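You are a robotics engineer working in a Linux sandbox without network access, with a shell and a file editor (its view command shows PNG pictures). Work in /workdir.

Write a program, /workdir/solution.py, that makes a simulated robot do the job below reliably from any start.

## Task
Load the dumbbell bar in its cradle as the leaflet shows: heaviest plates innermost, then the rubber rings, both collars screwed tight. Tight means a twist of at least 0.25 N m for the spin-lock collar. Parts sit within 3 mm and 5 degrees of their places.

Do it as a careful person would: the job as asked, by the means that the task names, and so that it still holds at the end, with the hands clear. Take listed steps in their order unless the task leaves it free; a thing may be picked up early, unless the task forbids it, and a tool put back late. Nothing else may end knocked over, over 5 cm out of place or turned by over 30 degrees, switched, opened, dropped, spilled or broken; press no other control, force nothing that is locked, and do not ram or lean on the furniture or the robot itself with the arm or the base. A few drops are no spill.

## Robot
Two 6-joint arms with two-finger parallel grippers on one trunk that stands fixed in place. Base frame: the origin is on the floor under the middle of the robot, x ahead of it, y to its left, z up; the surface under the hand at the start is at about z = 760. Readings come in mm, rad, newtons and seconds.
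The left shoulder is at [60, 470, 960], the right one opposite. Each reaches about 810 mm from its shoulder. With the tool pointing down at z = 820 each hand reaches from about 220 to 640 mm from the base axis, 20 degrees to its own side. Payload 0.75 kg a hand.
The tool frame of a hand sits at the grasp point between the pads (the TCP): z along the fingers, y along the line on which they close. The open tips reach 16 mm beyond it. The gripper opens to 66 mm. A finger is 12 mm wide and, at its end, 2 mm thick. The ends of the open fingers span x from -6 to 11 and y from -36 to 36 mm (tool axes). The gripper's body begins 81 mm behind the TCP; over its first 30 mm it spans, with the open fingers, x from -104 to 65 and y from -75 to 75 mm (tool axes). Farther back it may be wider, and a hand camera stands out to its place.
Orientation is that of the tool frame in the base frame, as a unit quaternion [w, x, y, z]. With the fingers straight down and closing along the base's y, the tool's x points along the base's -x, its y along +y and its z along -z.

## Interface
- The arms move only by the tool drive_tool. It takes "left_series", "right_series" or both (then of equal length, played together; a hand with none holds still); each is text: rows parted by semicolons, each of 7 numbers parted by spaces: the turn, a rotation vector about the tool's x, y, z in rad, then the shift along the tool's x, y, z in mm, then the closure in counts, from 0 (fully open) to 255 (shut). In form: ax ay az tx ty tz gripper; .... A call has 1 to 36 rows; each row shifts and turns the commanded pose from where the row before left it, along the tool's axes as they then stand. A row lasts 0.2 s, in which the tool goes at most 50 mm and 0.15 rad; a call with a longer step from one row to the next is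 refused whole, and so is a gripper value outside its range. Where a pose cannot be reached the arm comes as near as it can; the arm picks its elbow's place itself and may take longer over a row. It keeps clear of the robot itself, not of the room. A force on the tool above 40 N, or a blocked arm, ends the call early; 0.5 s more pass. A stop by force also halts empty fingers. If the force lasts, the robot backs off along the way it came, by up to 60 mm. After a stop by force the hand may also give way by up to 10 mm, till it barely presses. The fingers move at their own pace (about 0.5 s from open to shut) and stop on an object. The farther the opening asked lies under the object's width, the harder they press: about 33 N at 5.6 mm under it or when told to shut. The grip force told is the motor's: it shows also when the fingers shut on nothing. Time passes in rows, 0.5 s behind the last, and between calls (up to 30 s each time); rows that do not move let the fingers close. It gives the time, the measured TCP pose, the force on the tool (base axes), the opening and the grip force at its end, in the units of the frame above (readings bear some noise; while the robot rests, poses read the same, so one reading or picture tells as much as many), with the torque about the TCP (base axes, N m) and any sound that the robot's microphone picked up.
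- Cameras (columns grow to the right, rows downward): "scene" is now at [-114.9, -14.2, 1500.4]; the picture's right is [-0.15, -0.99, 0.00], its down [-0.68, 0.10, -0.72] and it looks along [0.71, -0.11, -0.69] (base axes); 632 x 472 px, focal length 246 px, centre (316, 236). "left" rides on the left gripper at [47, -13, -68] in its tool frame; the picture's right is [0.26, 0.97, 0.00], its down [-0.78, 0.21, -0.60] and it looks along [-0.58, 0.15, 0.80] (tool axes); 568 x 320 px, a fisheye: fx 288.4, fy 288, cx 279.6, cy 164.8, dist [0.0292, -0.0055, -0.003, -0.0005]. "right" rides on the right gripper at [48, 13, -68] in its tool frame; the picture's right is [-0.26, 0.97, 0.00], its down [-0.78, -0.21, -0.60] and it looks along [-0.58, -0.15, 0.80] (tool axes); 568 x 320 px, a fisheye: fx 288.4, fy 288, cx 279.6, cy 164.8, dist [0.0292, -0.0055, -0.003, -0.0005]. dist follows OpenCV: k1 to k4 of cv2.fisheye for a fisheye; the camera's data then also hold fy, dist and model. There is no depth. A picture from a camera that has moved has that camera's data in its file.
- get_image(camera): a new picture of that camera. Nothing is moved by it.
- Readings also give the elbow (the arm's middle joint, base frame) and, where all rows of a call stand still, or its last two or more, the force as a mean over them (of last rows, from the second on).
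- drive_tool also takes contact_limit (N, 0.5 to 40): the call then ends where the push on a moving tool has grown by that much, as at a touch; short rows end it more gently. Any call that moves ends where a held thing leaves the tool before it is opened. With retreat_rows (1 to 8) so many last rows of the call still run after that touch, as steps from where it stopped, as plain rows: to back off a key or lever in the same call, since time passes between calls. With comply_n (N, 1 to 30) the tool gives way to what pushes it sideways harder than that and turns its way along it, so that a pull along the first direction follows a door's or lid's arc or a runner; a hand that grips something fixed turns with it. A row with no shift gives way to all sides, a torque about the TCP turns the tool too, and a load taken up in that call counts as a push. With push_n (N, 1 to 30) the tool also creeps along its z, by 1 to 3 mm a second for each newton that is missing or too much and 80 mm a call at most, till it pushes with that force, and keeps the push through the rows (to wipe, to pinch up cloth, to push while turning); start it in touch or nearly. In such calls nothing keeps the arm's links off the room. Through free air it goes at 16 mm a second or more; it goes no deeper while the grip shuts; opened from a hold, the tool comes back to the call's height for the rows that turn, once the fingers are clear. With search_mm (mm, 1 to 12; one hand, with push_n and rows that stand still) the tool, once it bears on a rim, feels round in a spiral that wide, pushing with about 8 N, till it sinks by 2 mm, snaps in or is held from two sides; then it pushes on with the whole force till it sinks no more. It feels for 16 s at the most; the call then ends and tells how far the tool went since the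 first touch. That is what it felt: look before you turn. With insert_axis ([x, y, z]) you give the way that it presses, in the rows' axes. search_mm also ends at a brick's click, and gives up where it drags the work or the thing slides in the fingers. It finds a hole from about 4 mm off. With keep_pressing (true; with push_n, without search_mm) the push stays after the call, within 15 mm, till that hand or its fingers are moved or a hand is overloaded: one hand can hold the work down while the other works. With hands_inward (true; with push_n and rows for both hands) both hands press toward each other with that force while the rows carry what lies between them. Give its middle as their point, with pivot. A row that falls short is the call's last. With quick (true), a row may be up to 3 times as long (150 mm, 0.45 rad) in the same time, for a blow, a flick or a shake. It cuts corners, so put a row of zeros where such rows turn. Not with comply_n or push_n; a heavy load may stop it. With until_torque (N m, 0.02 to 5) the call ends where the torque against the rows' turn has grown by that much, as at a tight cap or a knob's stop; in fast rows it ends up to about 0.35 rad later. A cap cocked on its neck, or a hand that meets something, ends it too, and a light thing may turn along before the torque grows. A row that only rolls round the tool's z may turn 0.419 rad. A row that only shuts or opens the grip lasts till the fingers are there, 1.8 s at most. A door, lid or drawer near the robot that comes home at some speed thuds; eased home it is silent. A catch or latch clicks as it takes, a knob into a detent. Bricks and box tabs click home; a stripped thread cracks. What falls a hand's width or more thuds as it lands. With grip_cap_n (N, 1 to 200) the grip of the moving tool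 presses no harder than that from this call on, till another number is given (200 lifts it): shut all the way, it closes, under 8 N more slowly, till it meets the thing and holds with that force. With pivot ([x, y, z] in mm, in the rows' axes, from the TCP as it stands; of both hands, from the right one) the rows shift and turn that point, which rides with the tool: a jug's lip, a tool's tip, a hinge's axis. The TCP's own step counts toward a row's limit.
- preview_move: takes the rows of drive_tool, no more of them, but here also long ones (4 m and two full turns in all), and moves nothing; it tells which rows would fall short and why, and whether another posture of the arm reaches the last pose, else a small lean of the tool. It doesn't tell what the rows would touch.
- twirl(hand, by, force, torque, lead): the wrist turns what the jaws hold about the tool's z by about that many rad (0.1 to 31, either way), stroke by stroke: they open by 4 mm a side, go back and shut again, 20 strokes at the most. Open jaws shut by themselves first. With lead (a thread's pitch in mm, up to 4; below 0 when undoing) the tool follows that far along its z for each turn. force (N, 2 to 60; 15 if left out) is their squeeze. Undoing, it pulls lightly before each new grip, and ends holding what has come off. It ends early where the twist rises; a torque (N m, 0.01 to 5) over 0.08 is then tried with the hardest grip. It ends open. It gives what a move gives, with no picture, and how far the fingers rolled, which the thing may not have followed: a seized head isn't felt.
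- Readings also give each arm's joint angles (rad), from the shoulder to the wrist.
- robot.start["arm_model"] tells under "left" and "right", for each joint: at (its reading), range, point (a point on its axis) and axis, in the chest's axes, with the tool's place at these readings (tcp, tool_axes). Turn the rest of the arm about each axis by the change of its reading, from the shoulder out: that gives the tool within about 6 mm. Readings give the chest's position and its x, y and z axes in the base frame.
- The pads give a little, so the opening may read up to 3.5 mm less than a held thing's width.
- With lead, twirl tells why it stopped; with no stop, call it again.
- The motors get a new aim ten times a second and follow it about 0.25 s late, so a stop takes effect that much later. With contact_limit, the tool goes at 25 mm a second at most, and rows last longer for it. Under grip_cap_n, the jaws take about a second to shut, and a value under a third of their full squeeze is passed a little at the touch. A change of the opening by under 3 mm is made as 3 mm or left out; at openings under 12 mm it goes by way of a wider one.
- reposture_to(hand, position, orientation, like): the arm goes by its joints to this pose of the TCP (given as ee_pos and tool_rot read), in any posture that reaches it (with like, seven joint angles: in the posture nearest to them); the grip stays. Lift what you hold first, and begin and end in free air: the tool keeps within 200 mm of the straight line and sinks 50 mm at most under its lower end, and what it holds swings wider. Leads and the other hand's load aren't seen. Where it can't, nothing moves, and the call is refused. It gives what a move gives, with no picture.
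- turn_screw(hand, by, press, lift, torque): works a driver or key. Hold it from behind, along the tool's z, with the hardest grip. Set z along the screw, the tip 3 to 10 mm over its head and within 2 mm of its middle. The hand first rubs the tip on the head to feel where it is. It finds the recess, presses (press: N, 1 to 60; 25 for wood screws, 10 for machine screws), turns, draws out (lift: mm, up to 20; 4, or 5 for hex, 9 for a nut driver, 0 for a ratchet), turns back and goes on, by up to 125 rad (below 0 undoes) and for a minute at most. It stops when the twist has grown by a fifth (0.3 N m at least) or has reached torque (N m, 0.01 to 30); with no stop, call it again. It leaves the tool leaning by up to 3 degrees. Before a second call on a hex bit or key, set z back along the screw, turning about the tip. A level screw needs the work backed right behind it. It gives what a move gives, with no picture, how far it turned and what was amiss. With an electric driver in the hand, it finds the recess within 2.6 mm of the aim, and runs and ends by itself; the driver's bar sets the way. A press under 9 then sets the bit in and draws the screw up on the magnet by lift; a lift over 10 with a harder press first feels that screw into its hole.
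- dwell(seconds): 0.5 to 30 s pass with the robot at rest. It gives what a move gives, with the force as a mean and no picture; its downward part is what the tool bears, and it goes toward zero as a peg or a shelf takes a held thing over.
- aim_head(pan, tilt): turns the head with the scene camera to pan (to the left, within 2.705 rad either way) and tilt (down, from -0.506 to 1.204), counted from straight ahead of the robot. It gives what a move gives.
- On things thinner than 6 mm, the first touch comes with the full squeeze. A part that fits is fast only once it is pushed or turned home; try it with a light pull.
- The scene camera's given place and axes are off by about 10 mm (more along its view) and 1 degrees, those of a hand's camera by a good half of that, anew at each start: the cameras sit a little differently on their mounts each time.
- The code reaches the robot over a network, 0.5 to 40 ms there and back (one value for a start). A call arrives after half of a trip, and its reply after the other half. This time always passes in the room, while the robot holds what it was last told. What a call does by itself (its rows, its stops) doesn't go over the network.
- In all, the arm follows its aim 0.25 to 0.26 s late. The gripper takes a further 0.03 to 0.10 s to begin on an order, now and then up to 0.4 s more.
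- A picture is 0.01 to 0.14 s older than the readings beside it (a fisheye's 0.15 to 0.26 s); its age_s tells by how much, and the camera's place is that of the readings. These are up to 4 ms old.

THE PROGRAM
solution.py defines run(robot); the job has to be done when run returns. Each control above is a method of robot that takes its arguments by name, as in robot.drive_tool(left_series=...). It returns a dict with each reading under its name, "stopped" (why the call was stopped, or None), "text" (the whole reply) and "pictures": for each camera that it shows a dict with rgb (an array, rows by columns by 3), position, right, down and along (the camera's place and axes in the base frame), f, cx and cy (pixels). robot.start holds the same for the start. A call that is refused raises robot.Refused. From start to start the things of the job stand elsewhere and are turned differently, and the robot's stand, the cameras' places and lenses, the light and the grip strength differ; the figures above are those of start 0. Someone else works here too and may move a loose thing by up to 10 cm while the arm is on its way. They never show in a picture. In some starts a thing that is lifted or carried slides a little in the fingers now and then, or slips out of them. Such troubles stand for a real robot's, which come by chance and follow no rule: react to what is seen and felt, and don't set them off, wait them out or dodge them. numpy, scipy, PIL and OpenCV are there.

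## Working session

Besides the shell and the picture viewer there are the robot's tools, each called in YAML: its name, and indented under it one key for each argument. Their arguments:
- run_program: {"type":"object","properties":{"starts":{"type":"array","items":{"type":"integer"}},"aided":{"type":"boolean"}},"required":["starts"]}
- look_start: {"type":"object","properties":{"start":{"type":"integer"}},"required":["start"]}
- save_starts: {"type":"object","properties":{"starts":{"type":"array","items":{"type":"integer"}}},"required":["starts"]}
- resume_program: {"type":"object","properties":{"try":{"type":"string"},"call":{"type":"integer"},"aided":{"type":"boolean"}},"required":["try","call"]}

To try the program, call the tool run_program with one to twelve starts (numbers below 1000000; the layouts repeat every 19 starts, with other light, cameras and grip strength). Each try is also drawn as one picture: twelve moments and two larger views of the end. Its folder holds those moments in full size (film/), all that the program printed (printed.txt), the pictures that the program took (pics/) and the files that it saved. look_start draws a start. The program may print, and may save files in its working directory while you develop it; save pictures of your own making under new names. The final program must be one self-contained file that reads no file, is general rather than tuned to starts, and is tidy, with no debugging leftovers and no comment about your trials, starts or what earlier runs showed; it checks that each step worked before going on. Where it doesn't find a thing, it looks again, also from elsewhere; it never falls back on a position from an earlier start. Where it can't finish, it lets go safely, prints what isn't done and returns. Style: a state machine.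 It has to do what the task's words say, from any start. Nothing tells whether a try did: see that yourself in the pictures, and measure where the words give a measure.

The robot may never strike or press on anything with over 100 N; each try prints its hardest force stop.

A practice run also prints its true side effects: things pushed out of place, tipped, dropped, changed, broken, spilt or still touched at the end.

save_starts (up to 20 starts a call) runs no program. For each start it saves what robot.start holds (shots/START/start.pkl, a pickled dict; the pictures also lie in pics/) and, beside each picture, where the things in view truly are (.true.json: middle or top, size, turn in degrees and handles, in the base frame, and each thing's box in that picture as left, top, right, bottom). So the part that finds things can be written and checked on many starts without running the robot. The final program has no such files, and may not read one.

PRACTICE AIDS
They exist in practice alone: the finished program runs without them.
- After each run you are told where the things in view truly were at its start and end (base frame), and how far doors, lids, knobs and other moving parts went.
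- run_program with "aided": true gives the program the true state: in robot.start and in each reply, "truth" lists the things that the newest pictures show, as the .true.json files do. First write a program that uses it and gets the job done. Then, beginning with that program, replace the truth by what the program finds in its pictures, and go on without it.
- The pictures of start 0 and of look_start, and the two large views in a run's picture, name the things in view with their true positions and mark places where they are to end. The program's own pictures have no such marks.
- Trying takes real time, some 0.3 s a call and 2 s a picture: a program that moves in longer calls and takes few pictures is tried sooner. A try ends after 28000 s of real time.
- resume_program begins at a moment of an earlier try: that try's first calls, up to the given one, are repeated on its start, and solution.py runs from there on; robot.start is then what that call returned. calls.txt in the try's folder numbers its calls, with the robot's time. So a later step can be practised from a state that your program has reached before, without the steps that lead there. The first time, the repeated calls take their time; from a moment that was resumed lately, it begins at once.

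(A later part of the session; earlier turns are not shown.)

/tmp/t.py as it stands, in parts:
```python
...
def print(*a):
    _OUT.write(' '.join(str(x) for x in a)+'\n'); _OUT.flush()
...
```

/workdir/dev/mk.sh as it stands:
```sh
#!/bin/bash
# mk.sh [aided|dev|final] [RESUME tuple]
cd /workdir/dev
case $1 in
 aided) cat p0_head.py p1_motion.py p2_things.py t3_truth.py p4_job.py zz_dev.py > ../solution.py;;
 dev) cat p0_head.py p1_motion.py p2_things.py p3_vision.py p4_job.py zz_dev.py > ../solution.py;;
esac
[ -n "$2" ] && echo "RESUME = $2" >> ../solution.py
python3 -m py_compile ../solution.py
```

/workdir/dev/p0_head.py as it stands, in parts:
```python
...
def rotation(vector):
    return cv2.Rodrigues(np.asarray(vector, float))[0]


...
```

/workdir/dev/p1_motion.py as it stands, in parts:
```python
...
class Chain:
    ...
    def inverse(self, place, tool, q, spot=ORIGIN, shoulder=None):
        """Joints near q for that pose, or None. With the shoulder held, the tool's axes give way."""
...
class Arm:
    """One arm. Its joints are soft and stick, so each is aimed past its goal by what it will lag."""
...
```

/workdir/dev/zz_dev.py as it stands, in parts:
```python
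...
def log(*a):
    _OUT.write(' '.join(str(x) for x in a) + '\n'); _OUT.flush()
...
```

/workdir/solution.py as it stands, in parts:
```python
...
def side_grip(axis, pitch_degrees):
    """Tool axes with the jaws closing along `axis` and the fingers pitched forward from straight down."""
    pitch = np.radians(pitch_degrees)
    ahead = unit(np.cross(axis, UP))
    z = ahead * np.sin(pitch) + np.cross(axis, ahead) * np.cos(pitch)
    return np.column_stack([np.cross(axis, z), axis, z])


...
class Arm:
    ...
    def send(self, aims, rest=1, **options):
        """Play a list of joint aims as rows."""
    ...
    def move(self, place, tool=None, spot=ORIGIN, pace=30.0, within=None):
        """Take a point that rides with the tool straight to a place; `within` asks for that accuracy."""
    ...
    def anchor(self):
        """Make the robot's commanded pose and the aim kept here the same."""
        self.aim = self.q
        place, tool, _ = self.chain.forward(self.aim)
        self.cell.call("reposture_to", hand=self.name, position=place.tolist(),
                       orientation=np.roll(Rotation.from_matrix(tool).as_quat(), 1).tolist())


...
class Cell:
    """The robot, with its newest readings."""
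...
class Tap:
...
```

```bash
cd /workdir; cat > dev/tl.py <<'E'
#!/usr/bin/env python3
"""tl.py RUN a b : truth of things near the bar, when changed"""
import sys,glob,pickle,numpy as np
L=pickle.load(open(glob.glob(f'/workdir/runs/{sys.argv[1]}*')[0]+'/log.pkl','rb')); last=None
for e in L:
    if not int(sys.argv[2])<=e['n']<=int(sys.argv[3]) or 'truth' not in e['rep']: continue
    T=e['rep']['truth']; b=[t for t in T if t['name']=='dumbbell bar']
    if not b: continue
    b=b[0]; s=f"bar {b['centre']} y{b['yaw']} t{b['tilt']} {b['foot_top_z']} "+' '.join(f"{int(t['size'][0])}:{t['centre'][1]-b['centre'][1]:.0f}/{t['tilt']}" for t in sorted(T,key=lambda t:t['centre'][1]) if t['name'] in('change plate','rubber ring','spin-lock collar') and abs(t['centre'][0]-b['centre'][0])<40)
    if s!=last: print(e['n'],e['name'][:5],s)
    last=s
E
python dev/tl.py 012 255 400
```

```text
255 drive bar [525.0, 20.0, 850.0] y-89.0 t0 [828.0, 871.0] 128:-81/90 128:80/90 113:90/90
272 drive bar [525.0, 20.0, 850.0] y-89.0 t0 [828.0, 871.0] 113:-189/92 128:-81/90 128:80/90 113:90/90
273 drive bar [525.0, 20.0, 850.0] y-89.0 t0 [828.0, 871.0] 113:-188/92 128:-81/90 128:80/90 113:90/90
275 drive bar [525.0, 20.0, 850.0] y-89.0 t0 [828.0, 871.0] 113:-173/91 128:-81/90 128:80/90 113:90/90
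278 drive bar [525.0, 20.0, 850.0] y-89.0 t0 [828.0, 871.0] 113:-172/92 128:-81/90 128:80/90 113:90/90
279 drive bar [525.0, 20.0, 850.0] y-89.0 t0 [828.0, 871.0] 113:-174/91 128:-81/90 128:80/90 113:90/90
281 drive bar [525.0, 20.0, 850.0] y-89.0 t0 [828.0, 871.0] 113:-161/92 128:-81/90 128:80/90 113:90/90
282 drive bar [525.0, 20.0, 850.0] y-89.0 t0 [828.0, 871.0] 113:-160/91 128:-81/90 128:80/90 113:90/90
284 drive bar [525.0, 20.0, 850.0] y-89.0 t0 [828.0, 871.0] 113:-163/91 128:-81/90 128:80/90 113:90/90
285 drive bar [525.0, 20.0, 850.0] y-89.0 t0 [828.0, 871.0] 113:-159/91 128:-81/90 128:80/90 113:90/90
286 drive bar [525.0, 20.0, 850.0] y-89.0 t0 [828.0, 871.0] 113:-162/91 128:-81/90 128:80/90 113:90/90
288 drive bar [525.0, 20.0, 850.0] y-89.0 t0 [828.0, 871.0] 113:-158/91 128:-81/90 128:80/90 113:90/90
289 drive bar [525.0, 20.0, 850.0] y-89.0 t0 [828.0, 871.0] 113:-155/91 128:-81/90 128:80/90 113:90/90
290 drive bar [525.0, 20.0, 850.0] y-89.0 t0 [828.0, 871.0] 113:-156/92 128:-81/90 128:80/90 113:90/90
291 drive bar [525.0, 20.0, 850.0] y-89.0 t0 [828.0, 871.0] 113:-157/91 128:-81/90 128:80/90 113:90/90
292 drive bar [525.0, 20.0, 850.0] y-89.0 t0 [828.0, 871.0] 113:-159/91 128:-81/90 128:80/90 113:90/90
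293 drive bar [525.0, 20.0, 850.0] y-89.0 t0 [828.0, 871.0] 113:-158/91 128:-81/90 128:80/90 113:90/90
295 drive bar [525.0, 20.0, 850.0] y-89.0 t0 [828.0, 871.0] 113:-155/91 128:-81/90 128:80/90 113:90/90
296 drive bar [525.0, 20.0, 850.0] y-89.0 t0 [828.0, 871.0] 113:-152/92 128:-81/90 128:80/90 113:90/90
297 drive bar [525.0, 20.0, 850.0] y-89.0 t0 [828.0, 871.0] 113:-152/91 128:-81/90 128:80/90 113:90/90
298 drive bar [525.0, 20.0, 850.0] y-89.0 t0 [828.0, 871.0] 113:-151/91 128:-81/90 128:80/90 113:90/90
299 drive bar [525.0, 20.0, 850.0] y-89.0 t0 [828.0, 871.0] 113:-150/91 128:-81/90 128:80/90 113:90/90
300 drive bar [525.0, 20.0, 850.0] y-89.0 t0 [828.0, 871.0] 113:-146/91 128:-81/90 128:80/90 113:90/90
301 drive bar [525.0, 20.0, 850.0] y-89.0 t0 [828.0, 871.0] 113:-137/91 128:-81/90 128:80/90 113:90/90
302 drive bar [525.0, 20.0, 850.0] y-89.0 t0 [828.0, 871.0] 113:-131/91 128:-81/90 128:80/90 113:90/90
303 drive bar [525.0, 20.0, 850.0] y-89.0 t0 [828.0, 871.0] 113:-126/91 128:-81/90 128:80/90 113:90/90
304 drive bar [525.0, 20.0, 850.0] y-89.0 t0 [828.0, 871.0] 113:-120/91 128:-81/90 128:80/90 113:90/90
305 drive bar [525.0, 20.0, 850.0] y-89.0 t0 [828.0, 871.0] 113:-117/91 128:-81/90 128:80/90 113:90/90
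308 drive bar [525.0, 20.0, 850.0] y-89.0 t0 [828.0, 871.0] 113:-117/90 128:-81/90 128:80/90 113:90/90
323 drive bar [525.0, 20.0, 850.0] y-89.0 t0 [828.0, 871.0] 113:-115/90 128:-81/90 128:80/90 113:90/90
324 drive bar [525.0, 20.0, 850.0] y-89.0 t0 [828.0, 871.0] 113:-113/90 128:-81/90 128:80/90 113:90/90
325 drive bar [525.0, 20.0, 850.0] y-89.0 t0 [828.0, 871.0] 113:-112/90 128:-81/90 128:80/90 113:90/90
326 drive bar [525.0, 20.0, 850.0] y-89.0 t0 [828.0, 871.0] 113:-111/90 128:-81/90 128:80/90 113:90/90
327 drive bar [525.0, 20.0, 850.0] y-89.0 t0 [828.0, 871.0] 113:-109/90 128:-81/90 128:80/90 113:90/90
328 drive bar [525.0, 20.0, 850.0] y-89.0 t0 [828.0, 871.0] 113:-108/90 128:-81/90 128:80/90 113:90/90
329 drive bar [525.0, 20.0, 850.0] y-89.0 t0 [828.0, 871.0] 113:-105/90 128:-81/90 128:80/90 113:90/90
330 drive bar [525.0, 20.0, 850.0] y-89.0 t0 [828.0, 871.0] 113:-100/90 128:-81/90 128:80/90 113:90/90
331 drive bar [525.0, 20.0, 850.0] y-89.0 t0 [828.0, 871.0] 113:-94/90 128:-81/90 128:80/90 113:90/90
332 drive bar [527.0, 20.0, 850.0] y-89.0 t22 [822.0, 878.0] 113:-90/90 128:-80/90 128:94/91 113:109/93
333 drive bar [527.0, 19.0, 850.0] y-87.0 t22 [822.0, 878.0] 113:-91/90 128:-81/90 128:93/90 113:108/90
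355 drive bar [527.0, 19.0, 850.0] y-87.0 t22 [822.0, 878.0] 113:-91/90 128:-81/90 128:93/90 113:108/90 93:192/92
358 drive bar [527.0, 19.0, 850.0] y-87.0 t22 [822.0, 878.0] 113:-91/90 128:-81/90 128:93/90 113:108/90 93:175/92
359 drive bar [527.0, 19.0, 850.0] y-87.0 t22 [822.0, 878.0] 113:-91/90 128:-81/90 128:93/90 113:108/90 93:173/92
361 drive bar [527.0, 19.0, 850.0] y-87.0 t22 [822.0, 878.0] 113:-91/90 128:-81/90 128:93/90 113:108/90 93:161/93
362 drive bar [527.0, 19.0, 850.0] y-87.0 t22 [822.0, 878.0] 113:-91/90 128:-81/90 128:93/90 113:108/90 93:162/92
364 drive bar [527.0, 19.0, 850.0] y-87.0 t22 [822.0, 878.0] 113:-91/90 128:-81/90 128:93/90 113:108/90 93:157/93
365 drive bar [527.0, 19.0, 850.0] y-87.0 t22 [822.0, 878.0] 113:-91/90 128:-81/90 128:93/90 113:108/90 93:156/92
367 drive bar [527.0, 19.0, 850.0] y-87.0 t22 [822.0, 878.0] 113:-91/90 128:-81/90 128:93/90 113:108/90 93:159/92
368 drive bar [527.0, 19.0, 850.0] y-87.0 t22 [822.0, 878.0] 113:-91/90 128:-81/90 128:93/90 113:108/90 93:155/93
369 drive bar [527.0, 19.0, 850.0] y-87.0 t22 [822.0, 878.0] 113:-91/90 128:-81/90 128:93/90 113:108/90 93:157/92
371 drive bar [527.0, 19.0, 850.0] y-87.0 t22 [822.0, 878.0] 113:-91/90 128:-81/90 128:93/90 113:108/90 93:155/92
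372 drive bar [527.0, 19.0, 850.0] y-87.0 t22 [822.0, 878.0] 113:-91/90 128:-81/90 128:93/90 113:108/90 93:153/92
374 drive bar [527.0, 19.0, 850.0] y-87.0 t22 [822.0, 878.0] 113:-91/90 128:-81/90 128:93/90 113:108/90 93:149/93
375 drive bar [527.0, 19.0, 850.0] y-87.0 t22 [822.0, 878.0] 113:-91/90 128:-81/90 128:93/90 113:108/90 93:145/93
376 drive bar [527.0, 19.0, 850.0] y-87.0 t22 [822.0, 878.0] 113:-91/90 128:-81/90 128:93/90 113:108/90 93:141/92
377 drive bar [527.0, 19.0, 850.0] y-87.0 t22 [822.0, 878.0] 113:-91/90 128:-81/90 128:93/90 113:108/90 93:138/92
378 drive bar [527.0, 19.0, 850.0] y-87.0 t22 [822.0, 878.0] 113:-91/90 128:-81/90 128:93/90 113:108/89 93:134/92
379 drive bar [527.0, 19.0, 850.0] y-87.0 t22 [822.0, 878.0] 113:-91/90 128:-81/90 128:93/90 113:108/86 93:132/92
380 drive bar [527.0, 19.0, 850.0] y-87.0 t23 [822.0, 878.0] 113:-91/90 128:-81/90 128:93/89 113:109/85 93:131/92
381 drive bar [527.0, 19.0, 850.0] y-87.0 t23 [822.0, 878.0] 113:-91/90 128:-81/90 128:93/88 113:109/84 93:130/92
384 drive bar [527.0, 19.0, 850.0] y-87.0 t22 [822.0, 878.0] 113:-91/90 128:-81/90 128:93/88 113:109/84 93:130/92
385 drive bar [527.0, 19.0, 850.0] y-87.0 t22 [822.0, 878.0] 113:-91/90 128:-81/90 128:93/88 113:108/84 93:130/92
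386 drive bar [527.0, 18.0, 850.0] y-87.0 t22 [822.0, 878.0] 113:-90/90 128:-80/90 128:94/88 113:109/84 93:131/92
388 drive bar [527.0, 18.0, 850.0] y-87.0 t22 [822.0, 878.0] 113:-91/90 128:-80/90 128:94/88 113:109/85 93:131/92
389 drive bar [527.0, 18.0, 850.0] y-87.0 t22 [822.0, 878.0] 113:-91/90 128:-80/90 128:93/88 113:109/84 93:132/91
390 drive bar [527.0, 18.0, 850.0] y-87.0 t22 [822.0, 878.0] 113:-91/90 128:-80/90 128:93/90 113:107/91 93:132/90
```

View /workdir/runs/012_start0/film.png

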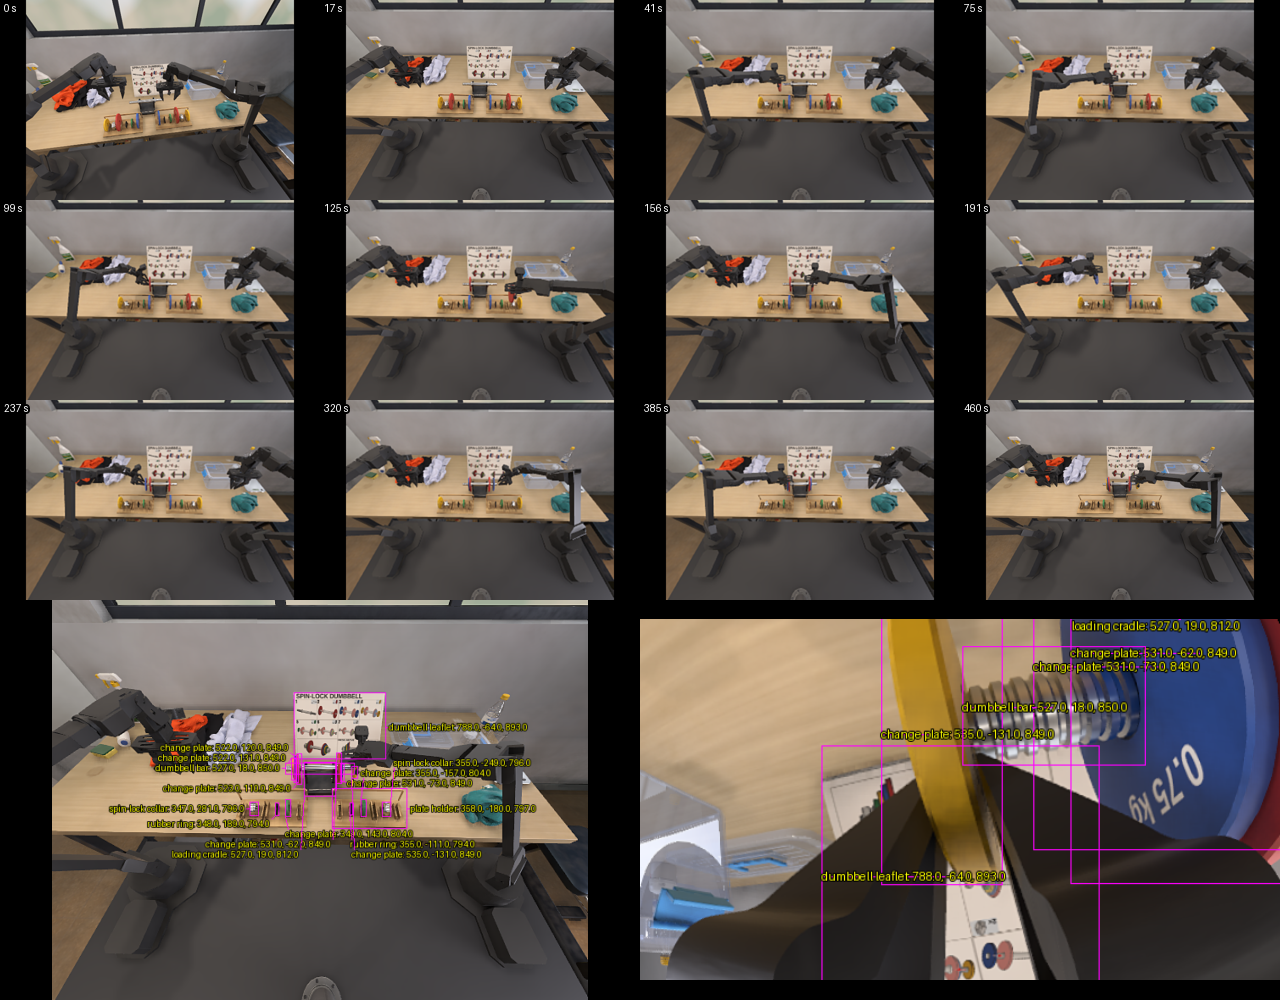

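```bash
cd /workdir; cat > dev/sheet.py <<'E'
#!/usr/bin/env python3
"""sheet.py RUN regex cols scale [first last (call numbers)] -> view/a.png ; regex on 'cam tag'"""
import sys,cv2,numpy as np,re
sys.path.insert(0,'/workdir/dev')
from data import pics
run,rx,cols,sc=sys.argv[1],sys.argv[2],int(sys.argv[3]),float(sys.argv[4])
a,b=(int(sys.argv[5]),int(sys.argv[6])) if len(sys.argv)>5 else (0,1e9)
ims=[]
for r in run.split(','):
  for e in pics(r):
    if not(a<=e['n']<=b and re.search(rx,e['cam']+' '+e['tag'])): continue
    im=cv2.imread(e['file'])
    im=im[::-1,::-1].copy() if e['cam']!='scene' else im[60:380,32:600].copy()
    im=cv2.resize(im,None,fx=sc,fy=sc,interpolation=cv2.INTER_CUBIC if sc>1 else cv2.INTER_AREA)
    cv2.putText(im,f"{r} {e['n']} {e['cam'][0]} {e['tag']}",(4,14),0,0.45,(0,255,255),1); ims.append(im)
print(len(ims))
while len(ims)%cols: ims.append(np.zeros_like(ims[0]))
cv2.imwrite('/workdir/view/a.png',np.vstack([np.hstack(ims[i:i+cols]) for i in range(0,len(ims),cols)]))
E
cat > dev/data.py <<'E'
import glob,pickle,os,cv2
def rundir(r): return glob.glob(f'/workdir/runs/{r}*')[0]
def load(r): return pickle.load(open(rundir(r)+'/log.pkl','rb'))
def pics(r):
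    d=rundir(r); f=sorted((x for x in glob.glob(d+'/pics/*.png') if not os.path.basename(x).startswith('000_')),key=lambda x:int(os.path.basename(x).split('_')[0]))
    L=[e for e in load(r) if e['name']=='get_image']
    if len(f)!=len(L): print('count mismatch',len(f),len(L)); f=f[-len(L):] if len(f)>len(L) else f
    for e,x in zip(L,f): e['file']=x; e['cam']=e['args']['camera']; e['run']=r
    return L[:len(f)]
def picture(e):
    p=dict(e['rep']['pic']); p['rgb']=cv2.imread(e['file'])[:,:,::-1].copy(); return p
E
python - <<'E'
import sys; sys.path.insert(0,'dev')
from data import *
for e in load('012'):
    if 329<=e['n']<=335:
        r=e['rep']; print(e['n'],r['time_s'],r['right_ee_pos'],r['right_joint angles'],r['right_ft_force'],r['right_moment'],r['right_grip_width'],[l for l in r['text'].split('\n') if not l.startswith(('left','right','chest','head','time'))],e['args'])
E
python dev/sheet.py 012 'right' 4 0.8 257 460
```

```text
329 331.3 [525.8, -99.9, 864.6] [0.456, 0.766, 0.0, 1.25, 0.895, 0.96, -1.611] [-8.9, -6.5, 1.6] [-0.05, -0.03, -0.02] 36.7 [] {'right_series': '-0.005169 -0.002451 -0.004546 -2.539547 2.733968 1.715308 112; 0.000000 0.000000 0.000000 0.000000 0.000000 0.000000 112'}
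330 332.3 [527.1, -94.9, 864.9] [0.463, 0.777, 0.0, 1.23, 0.894, 0.96, -1.597] [-8.3, -7.6, 1.6] [0.05, 0.07, 0.03] 36.7 [] {'right_series': '0.005061 0.002102 0.004652 -2.915730 -2.602235 3.776389 112; 0.000000 0.000000 0.000000 0.000000 0.000000 0.000000 112'}
331 333.2 [526.8, -89.1, 865.2] [0.471, 0.784, 0.0, 1.215, 0.89, 0.958, -1.581] [-9.1, -7.0, 2.4] [0.03, 0.13, 0.1] 36.7 [] {'right_series': '-0.000084 -0.000258 0.000080 -4.087788 0.125388 4.106637 112; 0.000000 0.000000 0.000000 0.000000 0.000000 0.000000 112'}
332 334.1 [527.7, -85.2, 863.9] [0.48, 0.792, 0.0, 1.197, 0.88, 0.956, -1.569] [-7.1, -5.9, 1.6] [-0.09, 0.07, 0.15] 36.7 [] {'right_series': '-0.000407 -0.000253 0.000082 -4.106427 0.192283 4.128169 112; 0.000000 0.000000 0.000000 0.000000 0.000000 0.000000 112'}
333 335.1 [531.2, -87.7, 861.5] [0.475, 0.801, 0.0, 1.187, 0.869, 0.956, -1.56] [-7.9, -9.5, 0.9] [-0.09, 0.05, 0.2] 36.7 [] {'right_series': '-0.000217 -0.000118 0.000040 -1.993921 0.097332 2.006267 112; 0.000000 0.000000 0.000000 0.000000 0.000000 0.000000 112'}
334 336.0 [531.1, -87.6, 860.5] [0.475, 0.801, 0.0, 1.19, 0.876, 0.951, -1.574] [4.1, -2.5, 0.4] [-0.14, -0.08, 0.14] 36.7 [] {'right_series': '-0.004672 -0.002201 -0.004636 1.725083 2.644551 -2.595206 112; 0.000000 0.000000 0.000000 0.000000 0.000000 0.000000 112'}
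335 336.9 [530.3, -87.5, 860.1] [0.475, 0.801, 0.0, 1.194, 0.878, 0.953, -1.576] [2.5, -4.3, -0.6] [-0.04, -0.14, 0.0] 36.7 [] {'right_series': '-0.005238 -0.002512 -0.004521 -3.424068 2.902009 2.596278 112; 0.000000 0.000000 0.000000 0.000000 0.000000 0.000000 112'}
22
```

View /workdir/view/a.png

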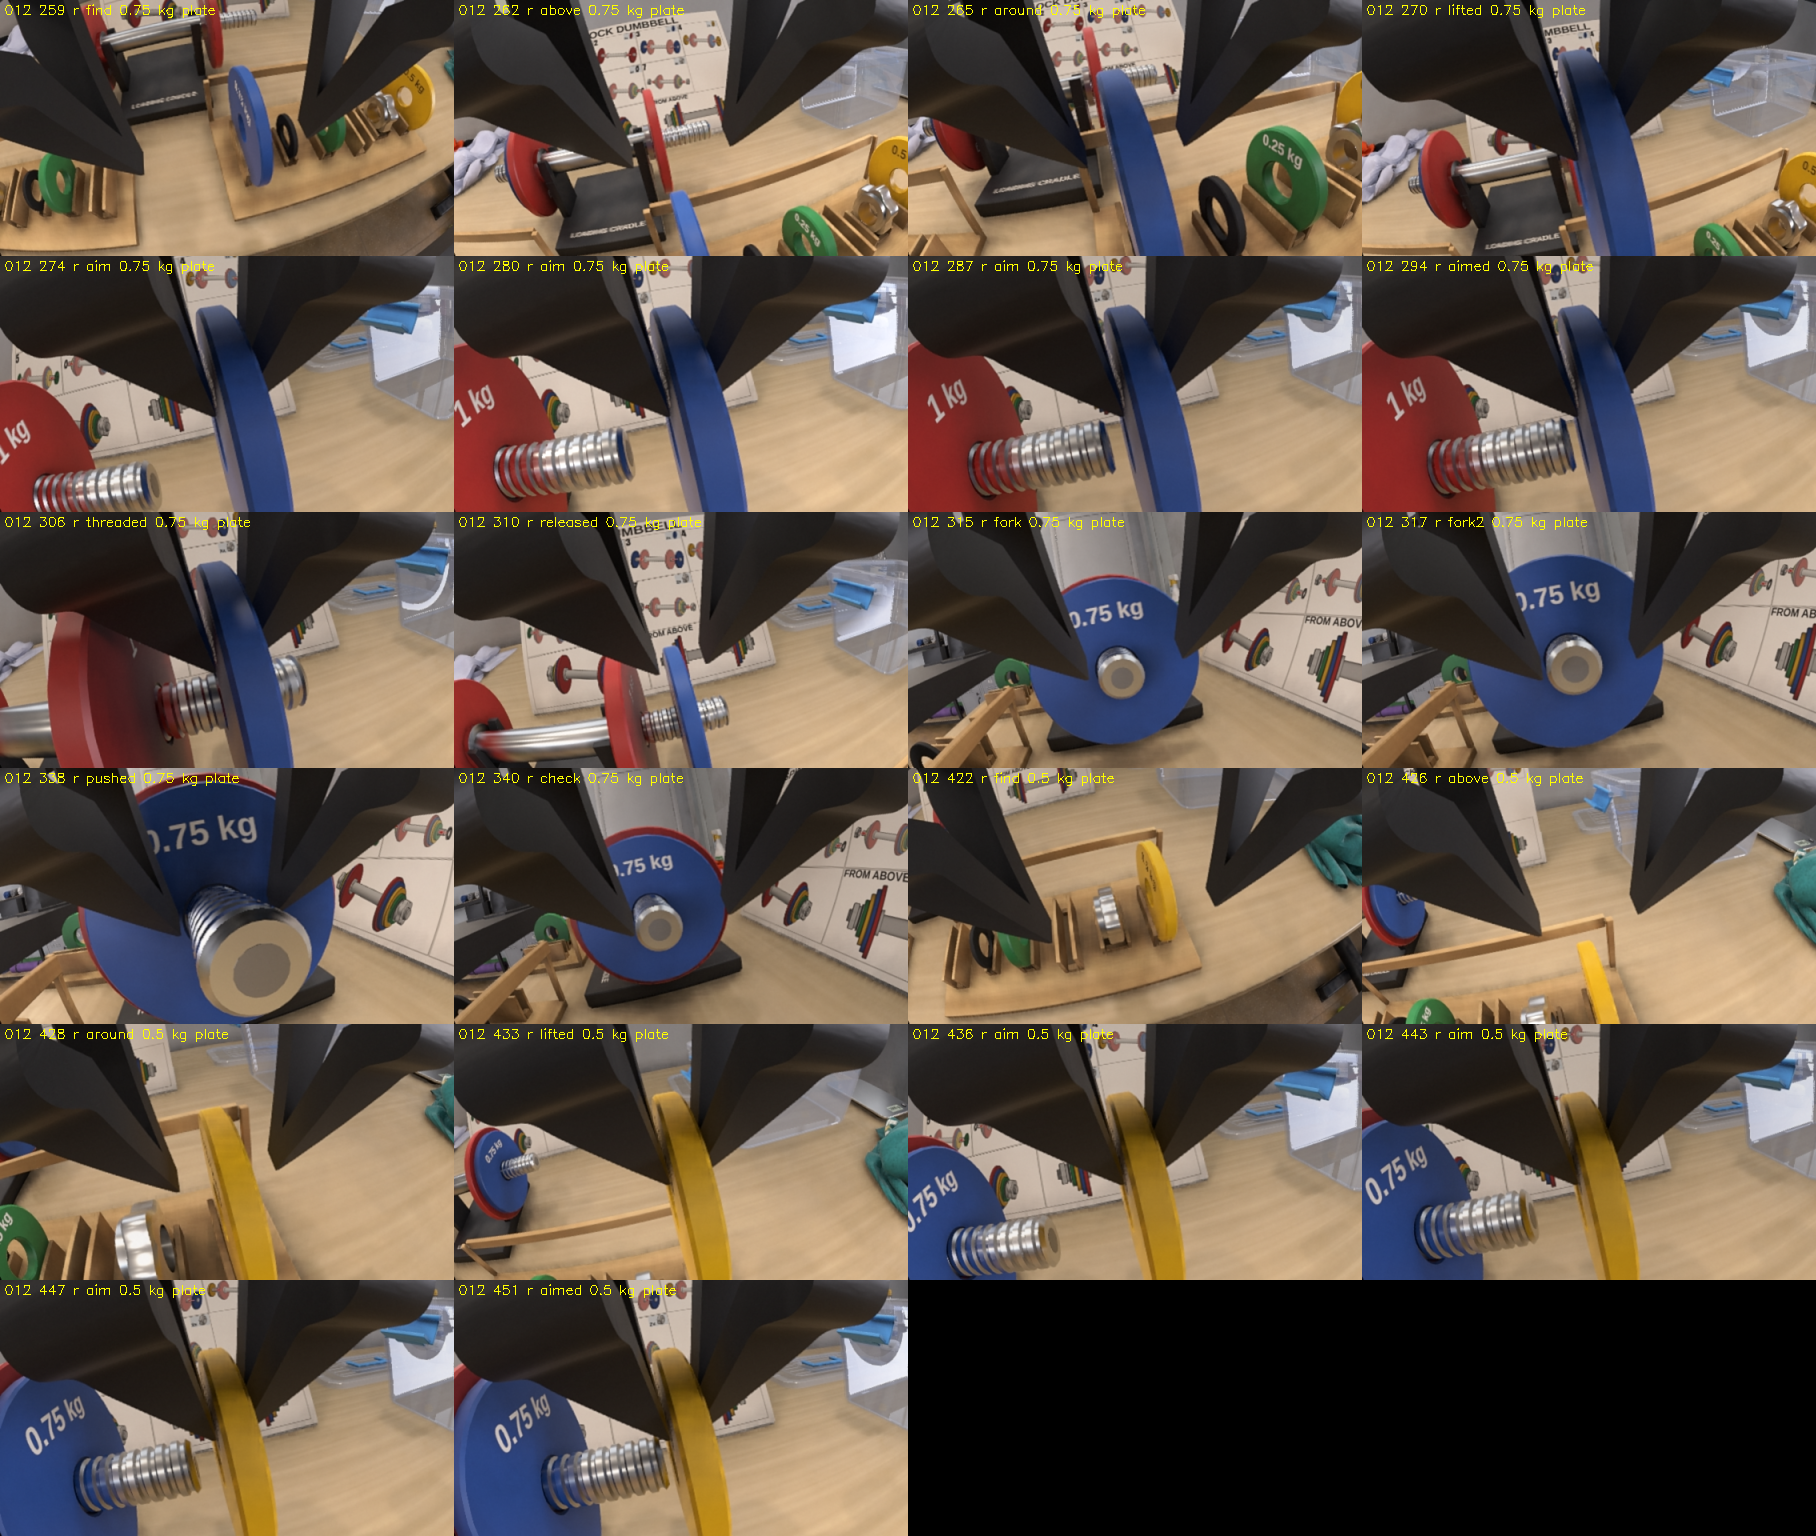

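```bash
cd /workdir; cat > dev/lag.py <<'E'
import sys; sys.path.insert(0,'/workdir/dev')
from data import *
for f in('p0_head','p1_motion'): exec(open(f'/workdir/dev/{f}.py').read())
np.set_printoptions(precision=1,suppress=True,linewidth=220)
run=sys.argv[1]; h=sys.argv[2]; a,b=int(sys.argv[3]),int(sys.argv[4])
st=int(rundir(run).split('start')[1])%19
s=pickle.load(open(f'/workdir/shots/{st}/start.pkl','rb'))
class C: reply=s
arm=Arm(C,h); last=arm.q; la=last
for e in load(run):
    r=e['rep']
    if e['name']=='reposture_to' and e['args']['hand']==h:
        p=np.array(e['args']['position']); R=Rotation.from_quat(np.roll(e['args']['orientation'],-1)).as_matrix()
    elif e['name']=='drive_tool' and h+'_series' in e['args']:
        for row in e['args'][h+'_series'].split(';'):
            v=np.array(row.split(),float); p=p+R@v[3:6]; R=R@rotation(v[:3])
    else: continue
    C.reply=r; q=arm.q; aim=arm.chain.inverse(p,R,q)
    if aim is None: continue
    if a<=e['n']<=b: print(e['n'],' '.join(f'{da:7.1f}{dq:7.1f} e{x:6.1f} |' for da,dq,x in zip(np.clip((aim-la)*1000,-999,999),np.clip((q-last)*1000,-999,999),(aim-q)*1000)))
    last=q; la=aim
E
python dev/lag.py 012 right 257 305; python dev/lag.py 012 right 422 452
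```

```text
258   854.7  846.8 e   2.9 |   878.3  872.0 e  -5.2 |  -673.4 -659.8 e -18.4 |   -82.2  -72.1 e  -7.3 |  -222.6 -224.5 e   5.7 |   864.7  850.0 e   5.2 |
260    45.3   45.5 e   2.7 |  -154.4 -126.9 e -32.7 |   333.8  314.3 e   1.0 |  -587.8 -587.9 e  -7.2 |  -321.2 -311.2 e  -4.3 |   338.3  341.0 e   2.5 |
261    -0.2    0.4 e   2.0 |    -6.2   -7.3 e -31.6 |     3.0    3.6 e   0.3 |     0.1    0.3 e  -7.5 |    11.6    2.5 e   4.8 |    -5.9    0.0 e  -3.5 |
263   -14.0  -10.0 e  -2.0 |   140.0  112.3 e  -4.0 |    77.9   80.9 e  -2.7 |   -90.1  -93.3 e  -4.3 |  -167.2 -163.0 e   0.7 |   149.3  146.0 e  -0.2 |
264    -2.7   -0.3 e  -4.4 |     6.4    8.9 e  -6.5 |   -19.4   -5.8 e -16.3 |     7.8   -0.1 e   3.6 |    14.0   12.8 e   1.9 |   -10.1   -0.0 e -10.3 |
266    -1.3   -3.2 e  -2.5 |    12.1   11.2 e  -5.5 |    22.7    9.1 e  -2.6 |   -16.9  -10.0 e  -3.3 |   -25.2  -24.2 e   0.9 |    26.3   14.0 e   2.0 |
267    -0.0    3.9 e  -6.4 |    -0.0    0.6 e  -6.1 |     0.0    1.8 e  -4.5 |    -0.0   -6.8 e   3.5 |    -0.0   -5.5 e   6.4 |     0.0   16.0 e -14.0 |
268     3.9    0.3 e  -2.7 |   -91.2  -44.6 e -52.7 |   -48.7  -26.5 e -26.7 |    32.5   42.9 e  -6.9 |    55.3   55.9 e   5.9 |   -67.9  -77.0 e  -4.9 |
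269     0.3   -1.2 e  -1.3 |   -97.3  -99.1 e -50.9 |  -100.1 -100.0 e -26.8 |    81.1   86.0 e -11.7 |   150.8  155.1 e   1.5 |  -149.5 -152.0 e  -2.4 |
271  -123.6 -123.4 e  -1.4 |  -279.6 -289.5 e -41.0 |   416.8  397.2 e  -7.2 |   -44.5  -38.0 e -18.2 |  -168.4 -157.0 e  -9.8 |   -19.5  -21.0 e  -0.9 |
272  -328.8 -330.5 e   0.2 |   367.2  340.5 e -14.4 |  -509.7 -481.1 e -35.8 |   182.3  164.0 e   0.1 |   -60.5  -72.0 e   1.7 |  -453.0 -443.0 e -10.9 |
273     1.6    0.4 e   1.5 |    92.0   92.0 e -14.4 |    96.4   73.9 e -13.3 |   -98.5  -89.2 e  -9.2 |  -140.2 -133.8 e  -4.7 |   137.9  126.0 e   1.0 |
275    29.3   28.3 e   2.5 |    43.1   44.4 e -15.6 |   -40.3  -24.8 e -28.9 |   -22.9  -19.9 e -12.2 |     4.8    0.0 e   0.1 |    40.1   34.0 e   7.1 |
276     0.6   -0.3 e   3.4 |    -0.0    0.5 e -16.2 |    -4.2   -0.7 e -32.4 |    -1.9   -5.0 e  -9.1 |     5.8    0.1 e   5.7 |     5.3   11.0 e   1.3 |
277     0.2    1.0 e   2.5 |     0.5    0.9 e -16.6 |    -6.9   -8.9 e -30.4 |    12.8    2.2 e   1.5 |     7.1   11.9 e   0.9 |   -20.1   -9.0 e  -9.7 |
278     0.4    0.9 e   1.9 |     0.0    0.6 e -17.2 |    24.0    6.7 e -13.1 |     2.3    4.9 e  -1.1 |   -15.3  -10.4 e  -4.1 |    13.1    7.0 e  -3.6 |
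279    -0.4    0.4 e   1.1 |     0.6    1.7 e -18.3 |   -22.8   -8.3 e -27.6 |   -13.3   -4.8 e  -9.7 |    13.3   14.5 e  -5.2 |   -11.5   -9.0 e  -6.2 |
281    15.8   15.8 e   1.1 |    17.7   13.1 e -13.6 |   -35.7  -28.7 e -34.7 |    20.8   15.8 e  -4.7 |    15.3    6.9 e   3.1 |     4.7    2.0 e  -3.5 |
282    -2.1    0.3 e  -1.3 |     4.9    9.9 e -18.6 |    -7.0  -17.5 e -24.2 |    -8.2    1.0 e -13.9 |     6.3   15.4 e  -6.0 |    -0.1   -7.0 e   3.4 |
283     1.5    0.1 e   0.2 |     0.0    0.2 e -18.8 |    -0.1   -0.6 e -23.6 |    -0.5   -0.1 e -14.4 |     4.9    0.1 e  -1.2 |     2.7    0.0 e   6.1 |
284     0.1    0.2 e   0.0 |     0.2    1.0 e -19.6 |    -0.5   -2.5 e -21.7 |     0.2   -2.7 e -11.5 |     7.0   12.6 e  -6.8 |     4.1   12.0 e  -1.7 |
285     0.3   -0.6 e   1.0 |    -0.0   -0.1 e -19.5 |     0.4    0.0 e -21.3 |    12.3    8.9 e  -8.1 |   -14.2  -15.9 e  -5.1 |   -17.8  -15.0 e  -4.5 |
286     1.2   -0.1 e   2.2 |    -0.1    0.6 e -20.2 |    14.8    5.2 e -11.7 |    -9.9   -4.1 e -13.8 |    11.9    6.3 e   0.5 |     7.8    5.0 e  -1.7 |
288     3.5    6.4 e  -0.7 |     5.8    2.4 e -16.8 |   -27.0  -12.3 e -26.4 |    17.6    7.0 e  -3.2 |     4.0   10.7 e  -6.3 |   -12.4   -3.0 e -11.1 |
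289    -4.8   -0.4 e  -5.1 |     2.9    2.8 e -16.7 |    -4.7   -2.2 e -28.9 |     4.1    3.7 e  -2.8 |   -14.7  -13.0 e  -8.0 |    -6.3  -11.0 e  -6.4 |
290    -1.3   -3.5 e  -2.9 |     0.2    0.1 e -16.5 |    -2.4   -2.7 e -28.6 |     0.2    5.5 e  -8.1 |     8.8    0.9 e  -0.0 |    14.2    4.0 e   3.8 |
291     3.1    0.1 e   0.1 |    -0.0    0.0 e -16.6 |     0.3   -0.3 e -28.1 |   -16.0  -11.0 e -13.1 |     5.7    4.8 e   0.8 |     0.7    8.0 e  -3.6 |
292     0.6   -0.2 e   0.9 |    -0.0    0.6 e -17.2 |    14.7    5.0 e -18.3 |    10.7   -0.0 e  -2.4 |     0.7   -0.2 e   1.7 |   -17.5  -12.0 e  -9.0 |
293     0.2   -0.0 e   1.1 |     0.6    0.4 e -17.0 |   -15.9   -3.6 e -30.6 |     8.7   10.9 e  -4.6 |     1.5    3.5 e  -0.3 |     9.7    2.0 e  -1.3 |
295     3.7    2.4 e   2.4 |     3.6    3.3 e -16.7 |    -8.5  -11.6 e -27.4 |    -4.3   -0.1 e  -8.9 |     1.6    5.5 e  -4.2 |     3.1    3.0 e  -1.3 |
296     3.8    4.6 e   1.6 |     5.3    6.4 e -17.8 |    -9.5   -7.1 e -29.9 |     1.1   -1.9 e  -5.9 |     5.4    0.0 e   1.2 |     0.4    2.0 e  -2.9 |
297     6.1    1.9 e   5.9 |     8.8    8.5 e -17.5 |   -15.8  -12.6 e -33.1 |     1.8    0.3 e  -4.4 |     8.9   11.7 e  -1.6 |     0.5   -0.0 e  -2.4 |
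298     5.7    4.9 e   6.7 |     0.4    2.4 e -19.5 |    -4.4   -8.9 e -28.6 |     4.7    3.6 e  -3.3 |     9.8   15.8 e  -7.6 |    -5.0   -3.0 e  -4.4 |
299     2.1    0.2 e   8.6 |     2.3    0.6 e -17.7 |    -3.8   -0.8 e -31.6 |    -0.1    0.2 e  -3.6 |     0.3    0.6 e  -7.9 |     1.2    0.0 e  -3.3 |
300     7.3    7.3 e   8.6 |     0.2    2.1 e -19.6 |    -2.7   -5.1 e -29.3 |     2.8    3.1 e  -3.8 |     2.4   -0.1 e  -5.4 |    -1.4   -0.0 e  -4.7 |
301     5.2    9.1 e   4.7 |    15.2   12.9 e -17.3 |   -23.6  -21.8 e -31.0 |    -2.0    3.7 e  -9.5 |     4.0   -0.1 e  -1.2 |     6.3   -2.0 e   3.6 |
302     4.5    9.2 e  -0.1 |    19.7   16.0 e -13.6 |   -34.3  -27.7 e -37.5 |     2.4   -1.9 e  -5.2 |    21.4   16.2 e   4.0 |    -0.7    9.0 e  -6.0 |
303     8.4    7.7 e   0.6 |    13.9   14.5 e -14.2 |   -25.4  -24.2 e -38.7 |     2.9    0.3 e  -2.5 |    13.7   12.3 e   5.5 |    -0.5    0.0 e  -6.5 |
304     7.5    8.5 e  -0.4 |    13.0   13.7 e -14.9 |   -23.8  -24.7 e -37.8 |     2.8   -0.2 e   0.4 |    12.8   13.7 e   4.5 |    -0.8   -0.0 e  -7.3 |
305     4.1    4.3 e  -0.6 |     7.3    7.6 e -15.1 |   -13.5  -14.1 e -37.2 |     1.6    1.8 e   0.2 |     7.2    7.2 e   4.5 |    -0.6    0.0 e  -7.9 |
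423  -126.1 -115.4 e  -4.6 |   -40.5  -21.3 e -17.2 |    57.5   53.0 e   0.7 |  -237.3 -241.2 e  -3.1 |  -242.4 -237.3 e  -8.4 |    23.8   32.0 e  -2.2 |
424    -8.7  -11.8 e  -1.5 |    23.4    4.5 e   1.7 |     4.6    9.0 e  -3.7 |    17.0   18.1 e  -4.1 |    -5.1  -10.2 e  -3.2 |   -13.7  -21.0 e   5.0 |
425     5.1    1.9 e   1.8 |   -21.3   -1.2 e -18.4 |   -18.4   -2.1 e -20.0 |   -16.0  -16.1 e  -4.1 |     9.3    5.4 e   0.6 |    10.8   14.0 e   1.8 |
427    -8.9   -5.9 e  -1.2 |   177.1  163.2 e  -4.4 |   102.0   81.7 e   0.4 |  -107.3 -110.0 e  -1.4 |  -237.2 -232.2 e  -4.4 |   130.3  131.0 e   1.1 |
429    -0.3   -2.2 e   0.7 |    15.8   13.7 e  -2.4 |    12.4   13.9 e  -1.1 |   -17.4  -17.8 e  -1.0 |   -28.7  -32.2 e  -0.9 |    23.0   22.0 e   2.1 |
430     0.0    0.4 e   0.3 |     0.0    0.6 e  -2.9 |    -0.0    0.0 e  -1.1 |    -0.0   -0.4 e  -0.6 |    -0.0    0.2 e  -1.1 |     0.0   -3.0 e   5.1 |
431     0.4   -0.0 e   0.7 |  -106.0  -79.7 e -29.2 |   -57.8  -33.3 e -25.7 |    70.2   69.9 e  -0.2 |   106.7   99.2 e   6.3 |   -88.2  -75.0 e  -8.0 |
432     0.0    0.1 e   0.7 |  -137.6 -140.5 e -26.3 |  -122.9 -122.9 e -25.7 |    89.3   91.1 e  -2.1 |   246.4  249.8 e   3.0 |  -120.8 -124.0 e  -4.8 |
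434    37.6   33.3 e   5.0 |   587.3  571.2 e -10.2 |  -680.5 -676.9 e -29.3 |  -234.3 -222.9 e -13.6 |   -70.5  -69.0 e   1.4 |   108.0   99.0 e   4.2 |
435     2.2    2.7 e   4.5 |    78.8   82.0 e -13.4 |    95.7   73.2 e  -6.8 |   -95.6  -97.8 e -11.3 |  -139.4 -131.1 e  -6.9 |   129.5  126.0 e   7.7 |
437    30.8   33.7 e   1.6 |    39.2   35.8 e -10.1 |   -51.2  -28.9 e -29.0 |   -14.6  -18.2 e  -7.7 |    12.9    3.6 e   2.4 |    42.0   45.0 e   4.6 |
438    -4.9    0.3 e  -3.7 |     3.5    6.6 e -13.2 |    -6.0  -10.9 e -24.1 |     8.9    2.1 e  -1.0 |     5.2   13.6 e  -6.0 |    -5.9   -0.0 e  -1.3 |
439    -1.7   -0.4 e  -5.0 |   -23.2   -1.2 e -35.2 |    27.2   11.4 e  -8.3 |     2.1   -0.2 e   1.3 |   -17.5  -16.0 e  -7.5 |    -4.3   -0.0 e  -5.7 |
440    -1.5   -3.4 e  -3.1 |    -1.9   -0.1 e -37.0 |   -22.3   -6.8 e -23.8 |     4.5   12.1 e  -6.4 |     9.9    6.0 e  -3.6 |    -4.3  -14.0 e   4.0 |
441     2.6   -0.8 e   0.3 |    -6.2    0.5 e -43.7 |     0.3   -0.6 e -22.8 |   -21.5  -10.2 e -17.6 |     1.6   -2.4 e   0.4 |    23.1   21.0 e   6.1 |
442     0.7   -0.3 e   1.3 |    -6.7   -1.3 e -49.1 |    15.5    0.8 e  -8.2 |     0.2  -11.9 e  -5.4 |     4.0    7.3 e  -3.0 |   -12.4   -1.0 e  -5.3 |
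444    17.6   19.5 e  -0.6 |    52.3   16.9 e -13.7 |   -46.9  -33.7 e -21.4 |    19.0   17.0 e  -3.4 |    13.5   16.8 e  -6.4 |    15.6   12.0 e  -1.6 |
445    -3.1    0.5 e  -4.1 |     0.7   -0.0 e -12.9 |    15.6    0.2 e  -6.0 |   -12.6   -2.9 e -13.1 |    -8.1   -4.9 e  -9.5 |   -11.9  -12.0 e  -1.6 |
446    -0.9   -0.2 e  -4.8 |    -0.0    0.8 e -13.7 |     4.6    4.8 e  -6.2 |    -6.3  -16.0 e  -3.4 |     4.8   -0.3 e  -4.4 |     5.2   10.0 e  -6.4 |
448    12.6    4.5 e   3.2 |     8.6    4.9 e -10.0 |   -37.1  -12.7 e -30.6 |    15.4   12.1 e  -0.1 |    13.8    4.1 e   5.3 |     7.1    0.0 e   0.7 |
449     2.7    2.8 e   3.2 |     3.7    3.1 e  -9.4 |    -6.4   -4.3 e -32.7 |   -11.9   -7.1 e  -4.8 |     8.1    6.8 e   6.6 |     5.6   11.0 e  -4.7 |
450     2.7    4.5 e   1.4 |     0.6    1.5 e -10.3 |    -2.2   -3.3 e -31.6 |    -0.6   -2.0 e  -3.5 |     1.3    4.9 e   3.0 |   -15.8   -7.0 e -13.5 |
452     3.3    2.9 e   1.8 |     5.4    9.0 e -13.9 |   -10.2  -18.0 e -23.9 |     8.1    9.0 e  -4.3 |     3.0   10.0 e  -4.1 |    10.0   -4.0 e   0.5 |
```

```bash
cd /workdir; cat > dev/x1.py <<'E'

def run(robot):
    tap = Tap(robot); cell = Cell(tap); arm = Arm(cell, 'right'); arm.anchor()
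    u = np.array([0, 1., 0])
    arm.move(np.array([500, -250, 1000.]), side_grip(u, 35))
    q0 = arm.q
    d = np.array([1, 1, -1, 1, 1, 1.]) / 1000
    for size, n, rest in ((8, 1, 1), (8, 4, 1), (8, 10, 1), (2, 1, 1), (2, 4, 1), (20, 6, 1), (8, 1, 0), (8, 1, 5)):
        arm.send([q0 - 60 * d]); arm.send([q0]); E = []; D = []
        for i in range(9):
            q = arm.q
            arm.send(list(np.linspace(arm.aim, arm.aim + size * d, n + 1)[1:]), rest=rest)
            E.append((arm.aim - arm.q) * 1000); D.append((arm.q - q) * 1000)
        log('size', size, 'n', n, 'rest', rest, 'mean', np.mean(E, 0), 'sd', np.std(E, 0))
        log(np.array(E).T)
    pickle.dump(tap.log, open('log.pkl', 'wb'))
E
dev/mk.sh aided; cat dev/x1.py >> solution.py
```

```text
(no output)
```

run_program:
  starts: [0]
  aided: true

```text
start 0: the program ran to its end; ended at 129 s after 90 calls; force stops 0; side effects: none; picture: runs/013_start0/film.png
truly, at the start (base frame, mm): change plate middle [348.0, 327.0, 815.0], turned 88.0 degrees; change plate middle [348.0, 235.0, 833.0], turned 87.0 degrees; rubber ring middle [349.0, 189.0, 794.0], turned 88.0 degrees; change plate middle [349.0, 143.0, 803.0], turned 88.0 degrees; change plate middle [349.0, 97.0, 825.0], turned 87.0 degrees; change plate middle [355.0, -65.0, 825.0], turned 172.0 degrees; rubber ring middle [355.0, -111.0, 794.0], turned 172.0 degrees; change plate middle [355.0, -157.0, 803.0], turned 172.0 degrees; change plate middle [355.0, -203.0, 833.0], turned 170.0 degrees; change plate middle [355.0, -295.0, 815.0], turned 172.0 degrees; spin-lock collar middle [348.0, 281.0, 796.0], turned -89.0 degrees; spin-lock collar middle [355.0, -249.0, 796.0], turned -91.0 degrees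; plate holder middle [358.0, -180.0, 797.0], turned -90.0 degrees; dumbbell bar middle [525.0, 20.0, 850.0], turned -90.0 degrees; plate holder middle [352.0, 212.0, 797.0], turned -90.0 degrees; loading cradle middle [525.0, 20.0, 812.0], turned -90.0 degrees
truly, at the end (base frame, mm): change plate middle [348.0, 327.0, 815.0], turned 88.0 degrees; change plate middle [348.0, 235.0, 833.0], turned 87.0 degrees; rubber ring middle [349.0, 189.0, 794.0], turned 88.0 degrees; change plate middle [349.0, 143.0, 803.0], turned 88.0 degrees; change plate middle [349.0, 97.0, 825.0], turned 87.0 degrees; change plate middle [355.0, -65.0, 825.0], turned 172.0 degrees; rubber ring middle [355.0, -111.0, 794.0], turned 172.0 degrees; change plate middle [355.0, -157.0, 803.0], turned 172.0 degrees; change plate middle [355.0, -203.0, 833.0], turned 170.0 degrees; change plate middle [355.0, -295.0, 815.0], turned 172.0 degrees; spin-lock collar middle [348.0, 281.0, 796.0], turned -89.0 degrees; spin-lock collar middle [355.0, -249.0, 796.0], turned -91.0 degrees; plate holder middle [358.0, -180.0, 797.0], turned -90.0 degrees; dumbbell bar middle [525.0, 20.0, 850.0], turned -90.0 degrees; loading cradle middle [525.0, 20.0, 812.0], turned -90.0 degrees; plate holder middle [352.0, 212.0, 797.0], turned -90.0 degrees
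truly, parts that move: table box left latch turns from 0 (shut) to 150 (open) degrees: 148 at the start, 148 to 148 on the way, 148 at the end
```

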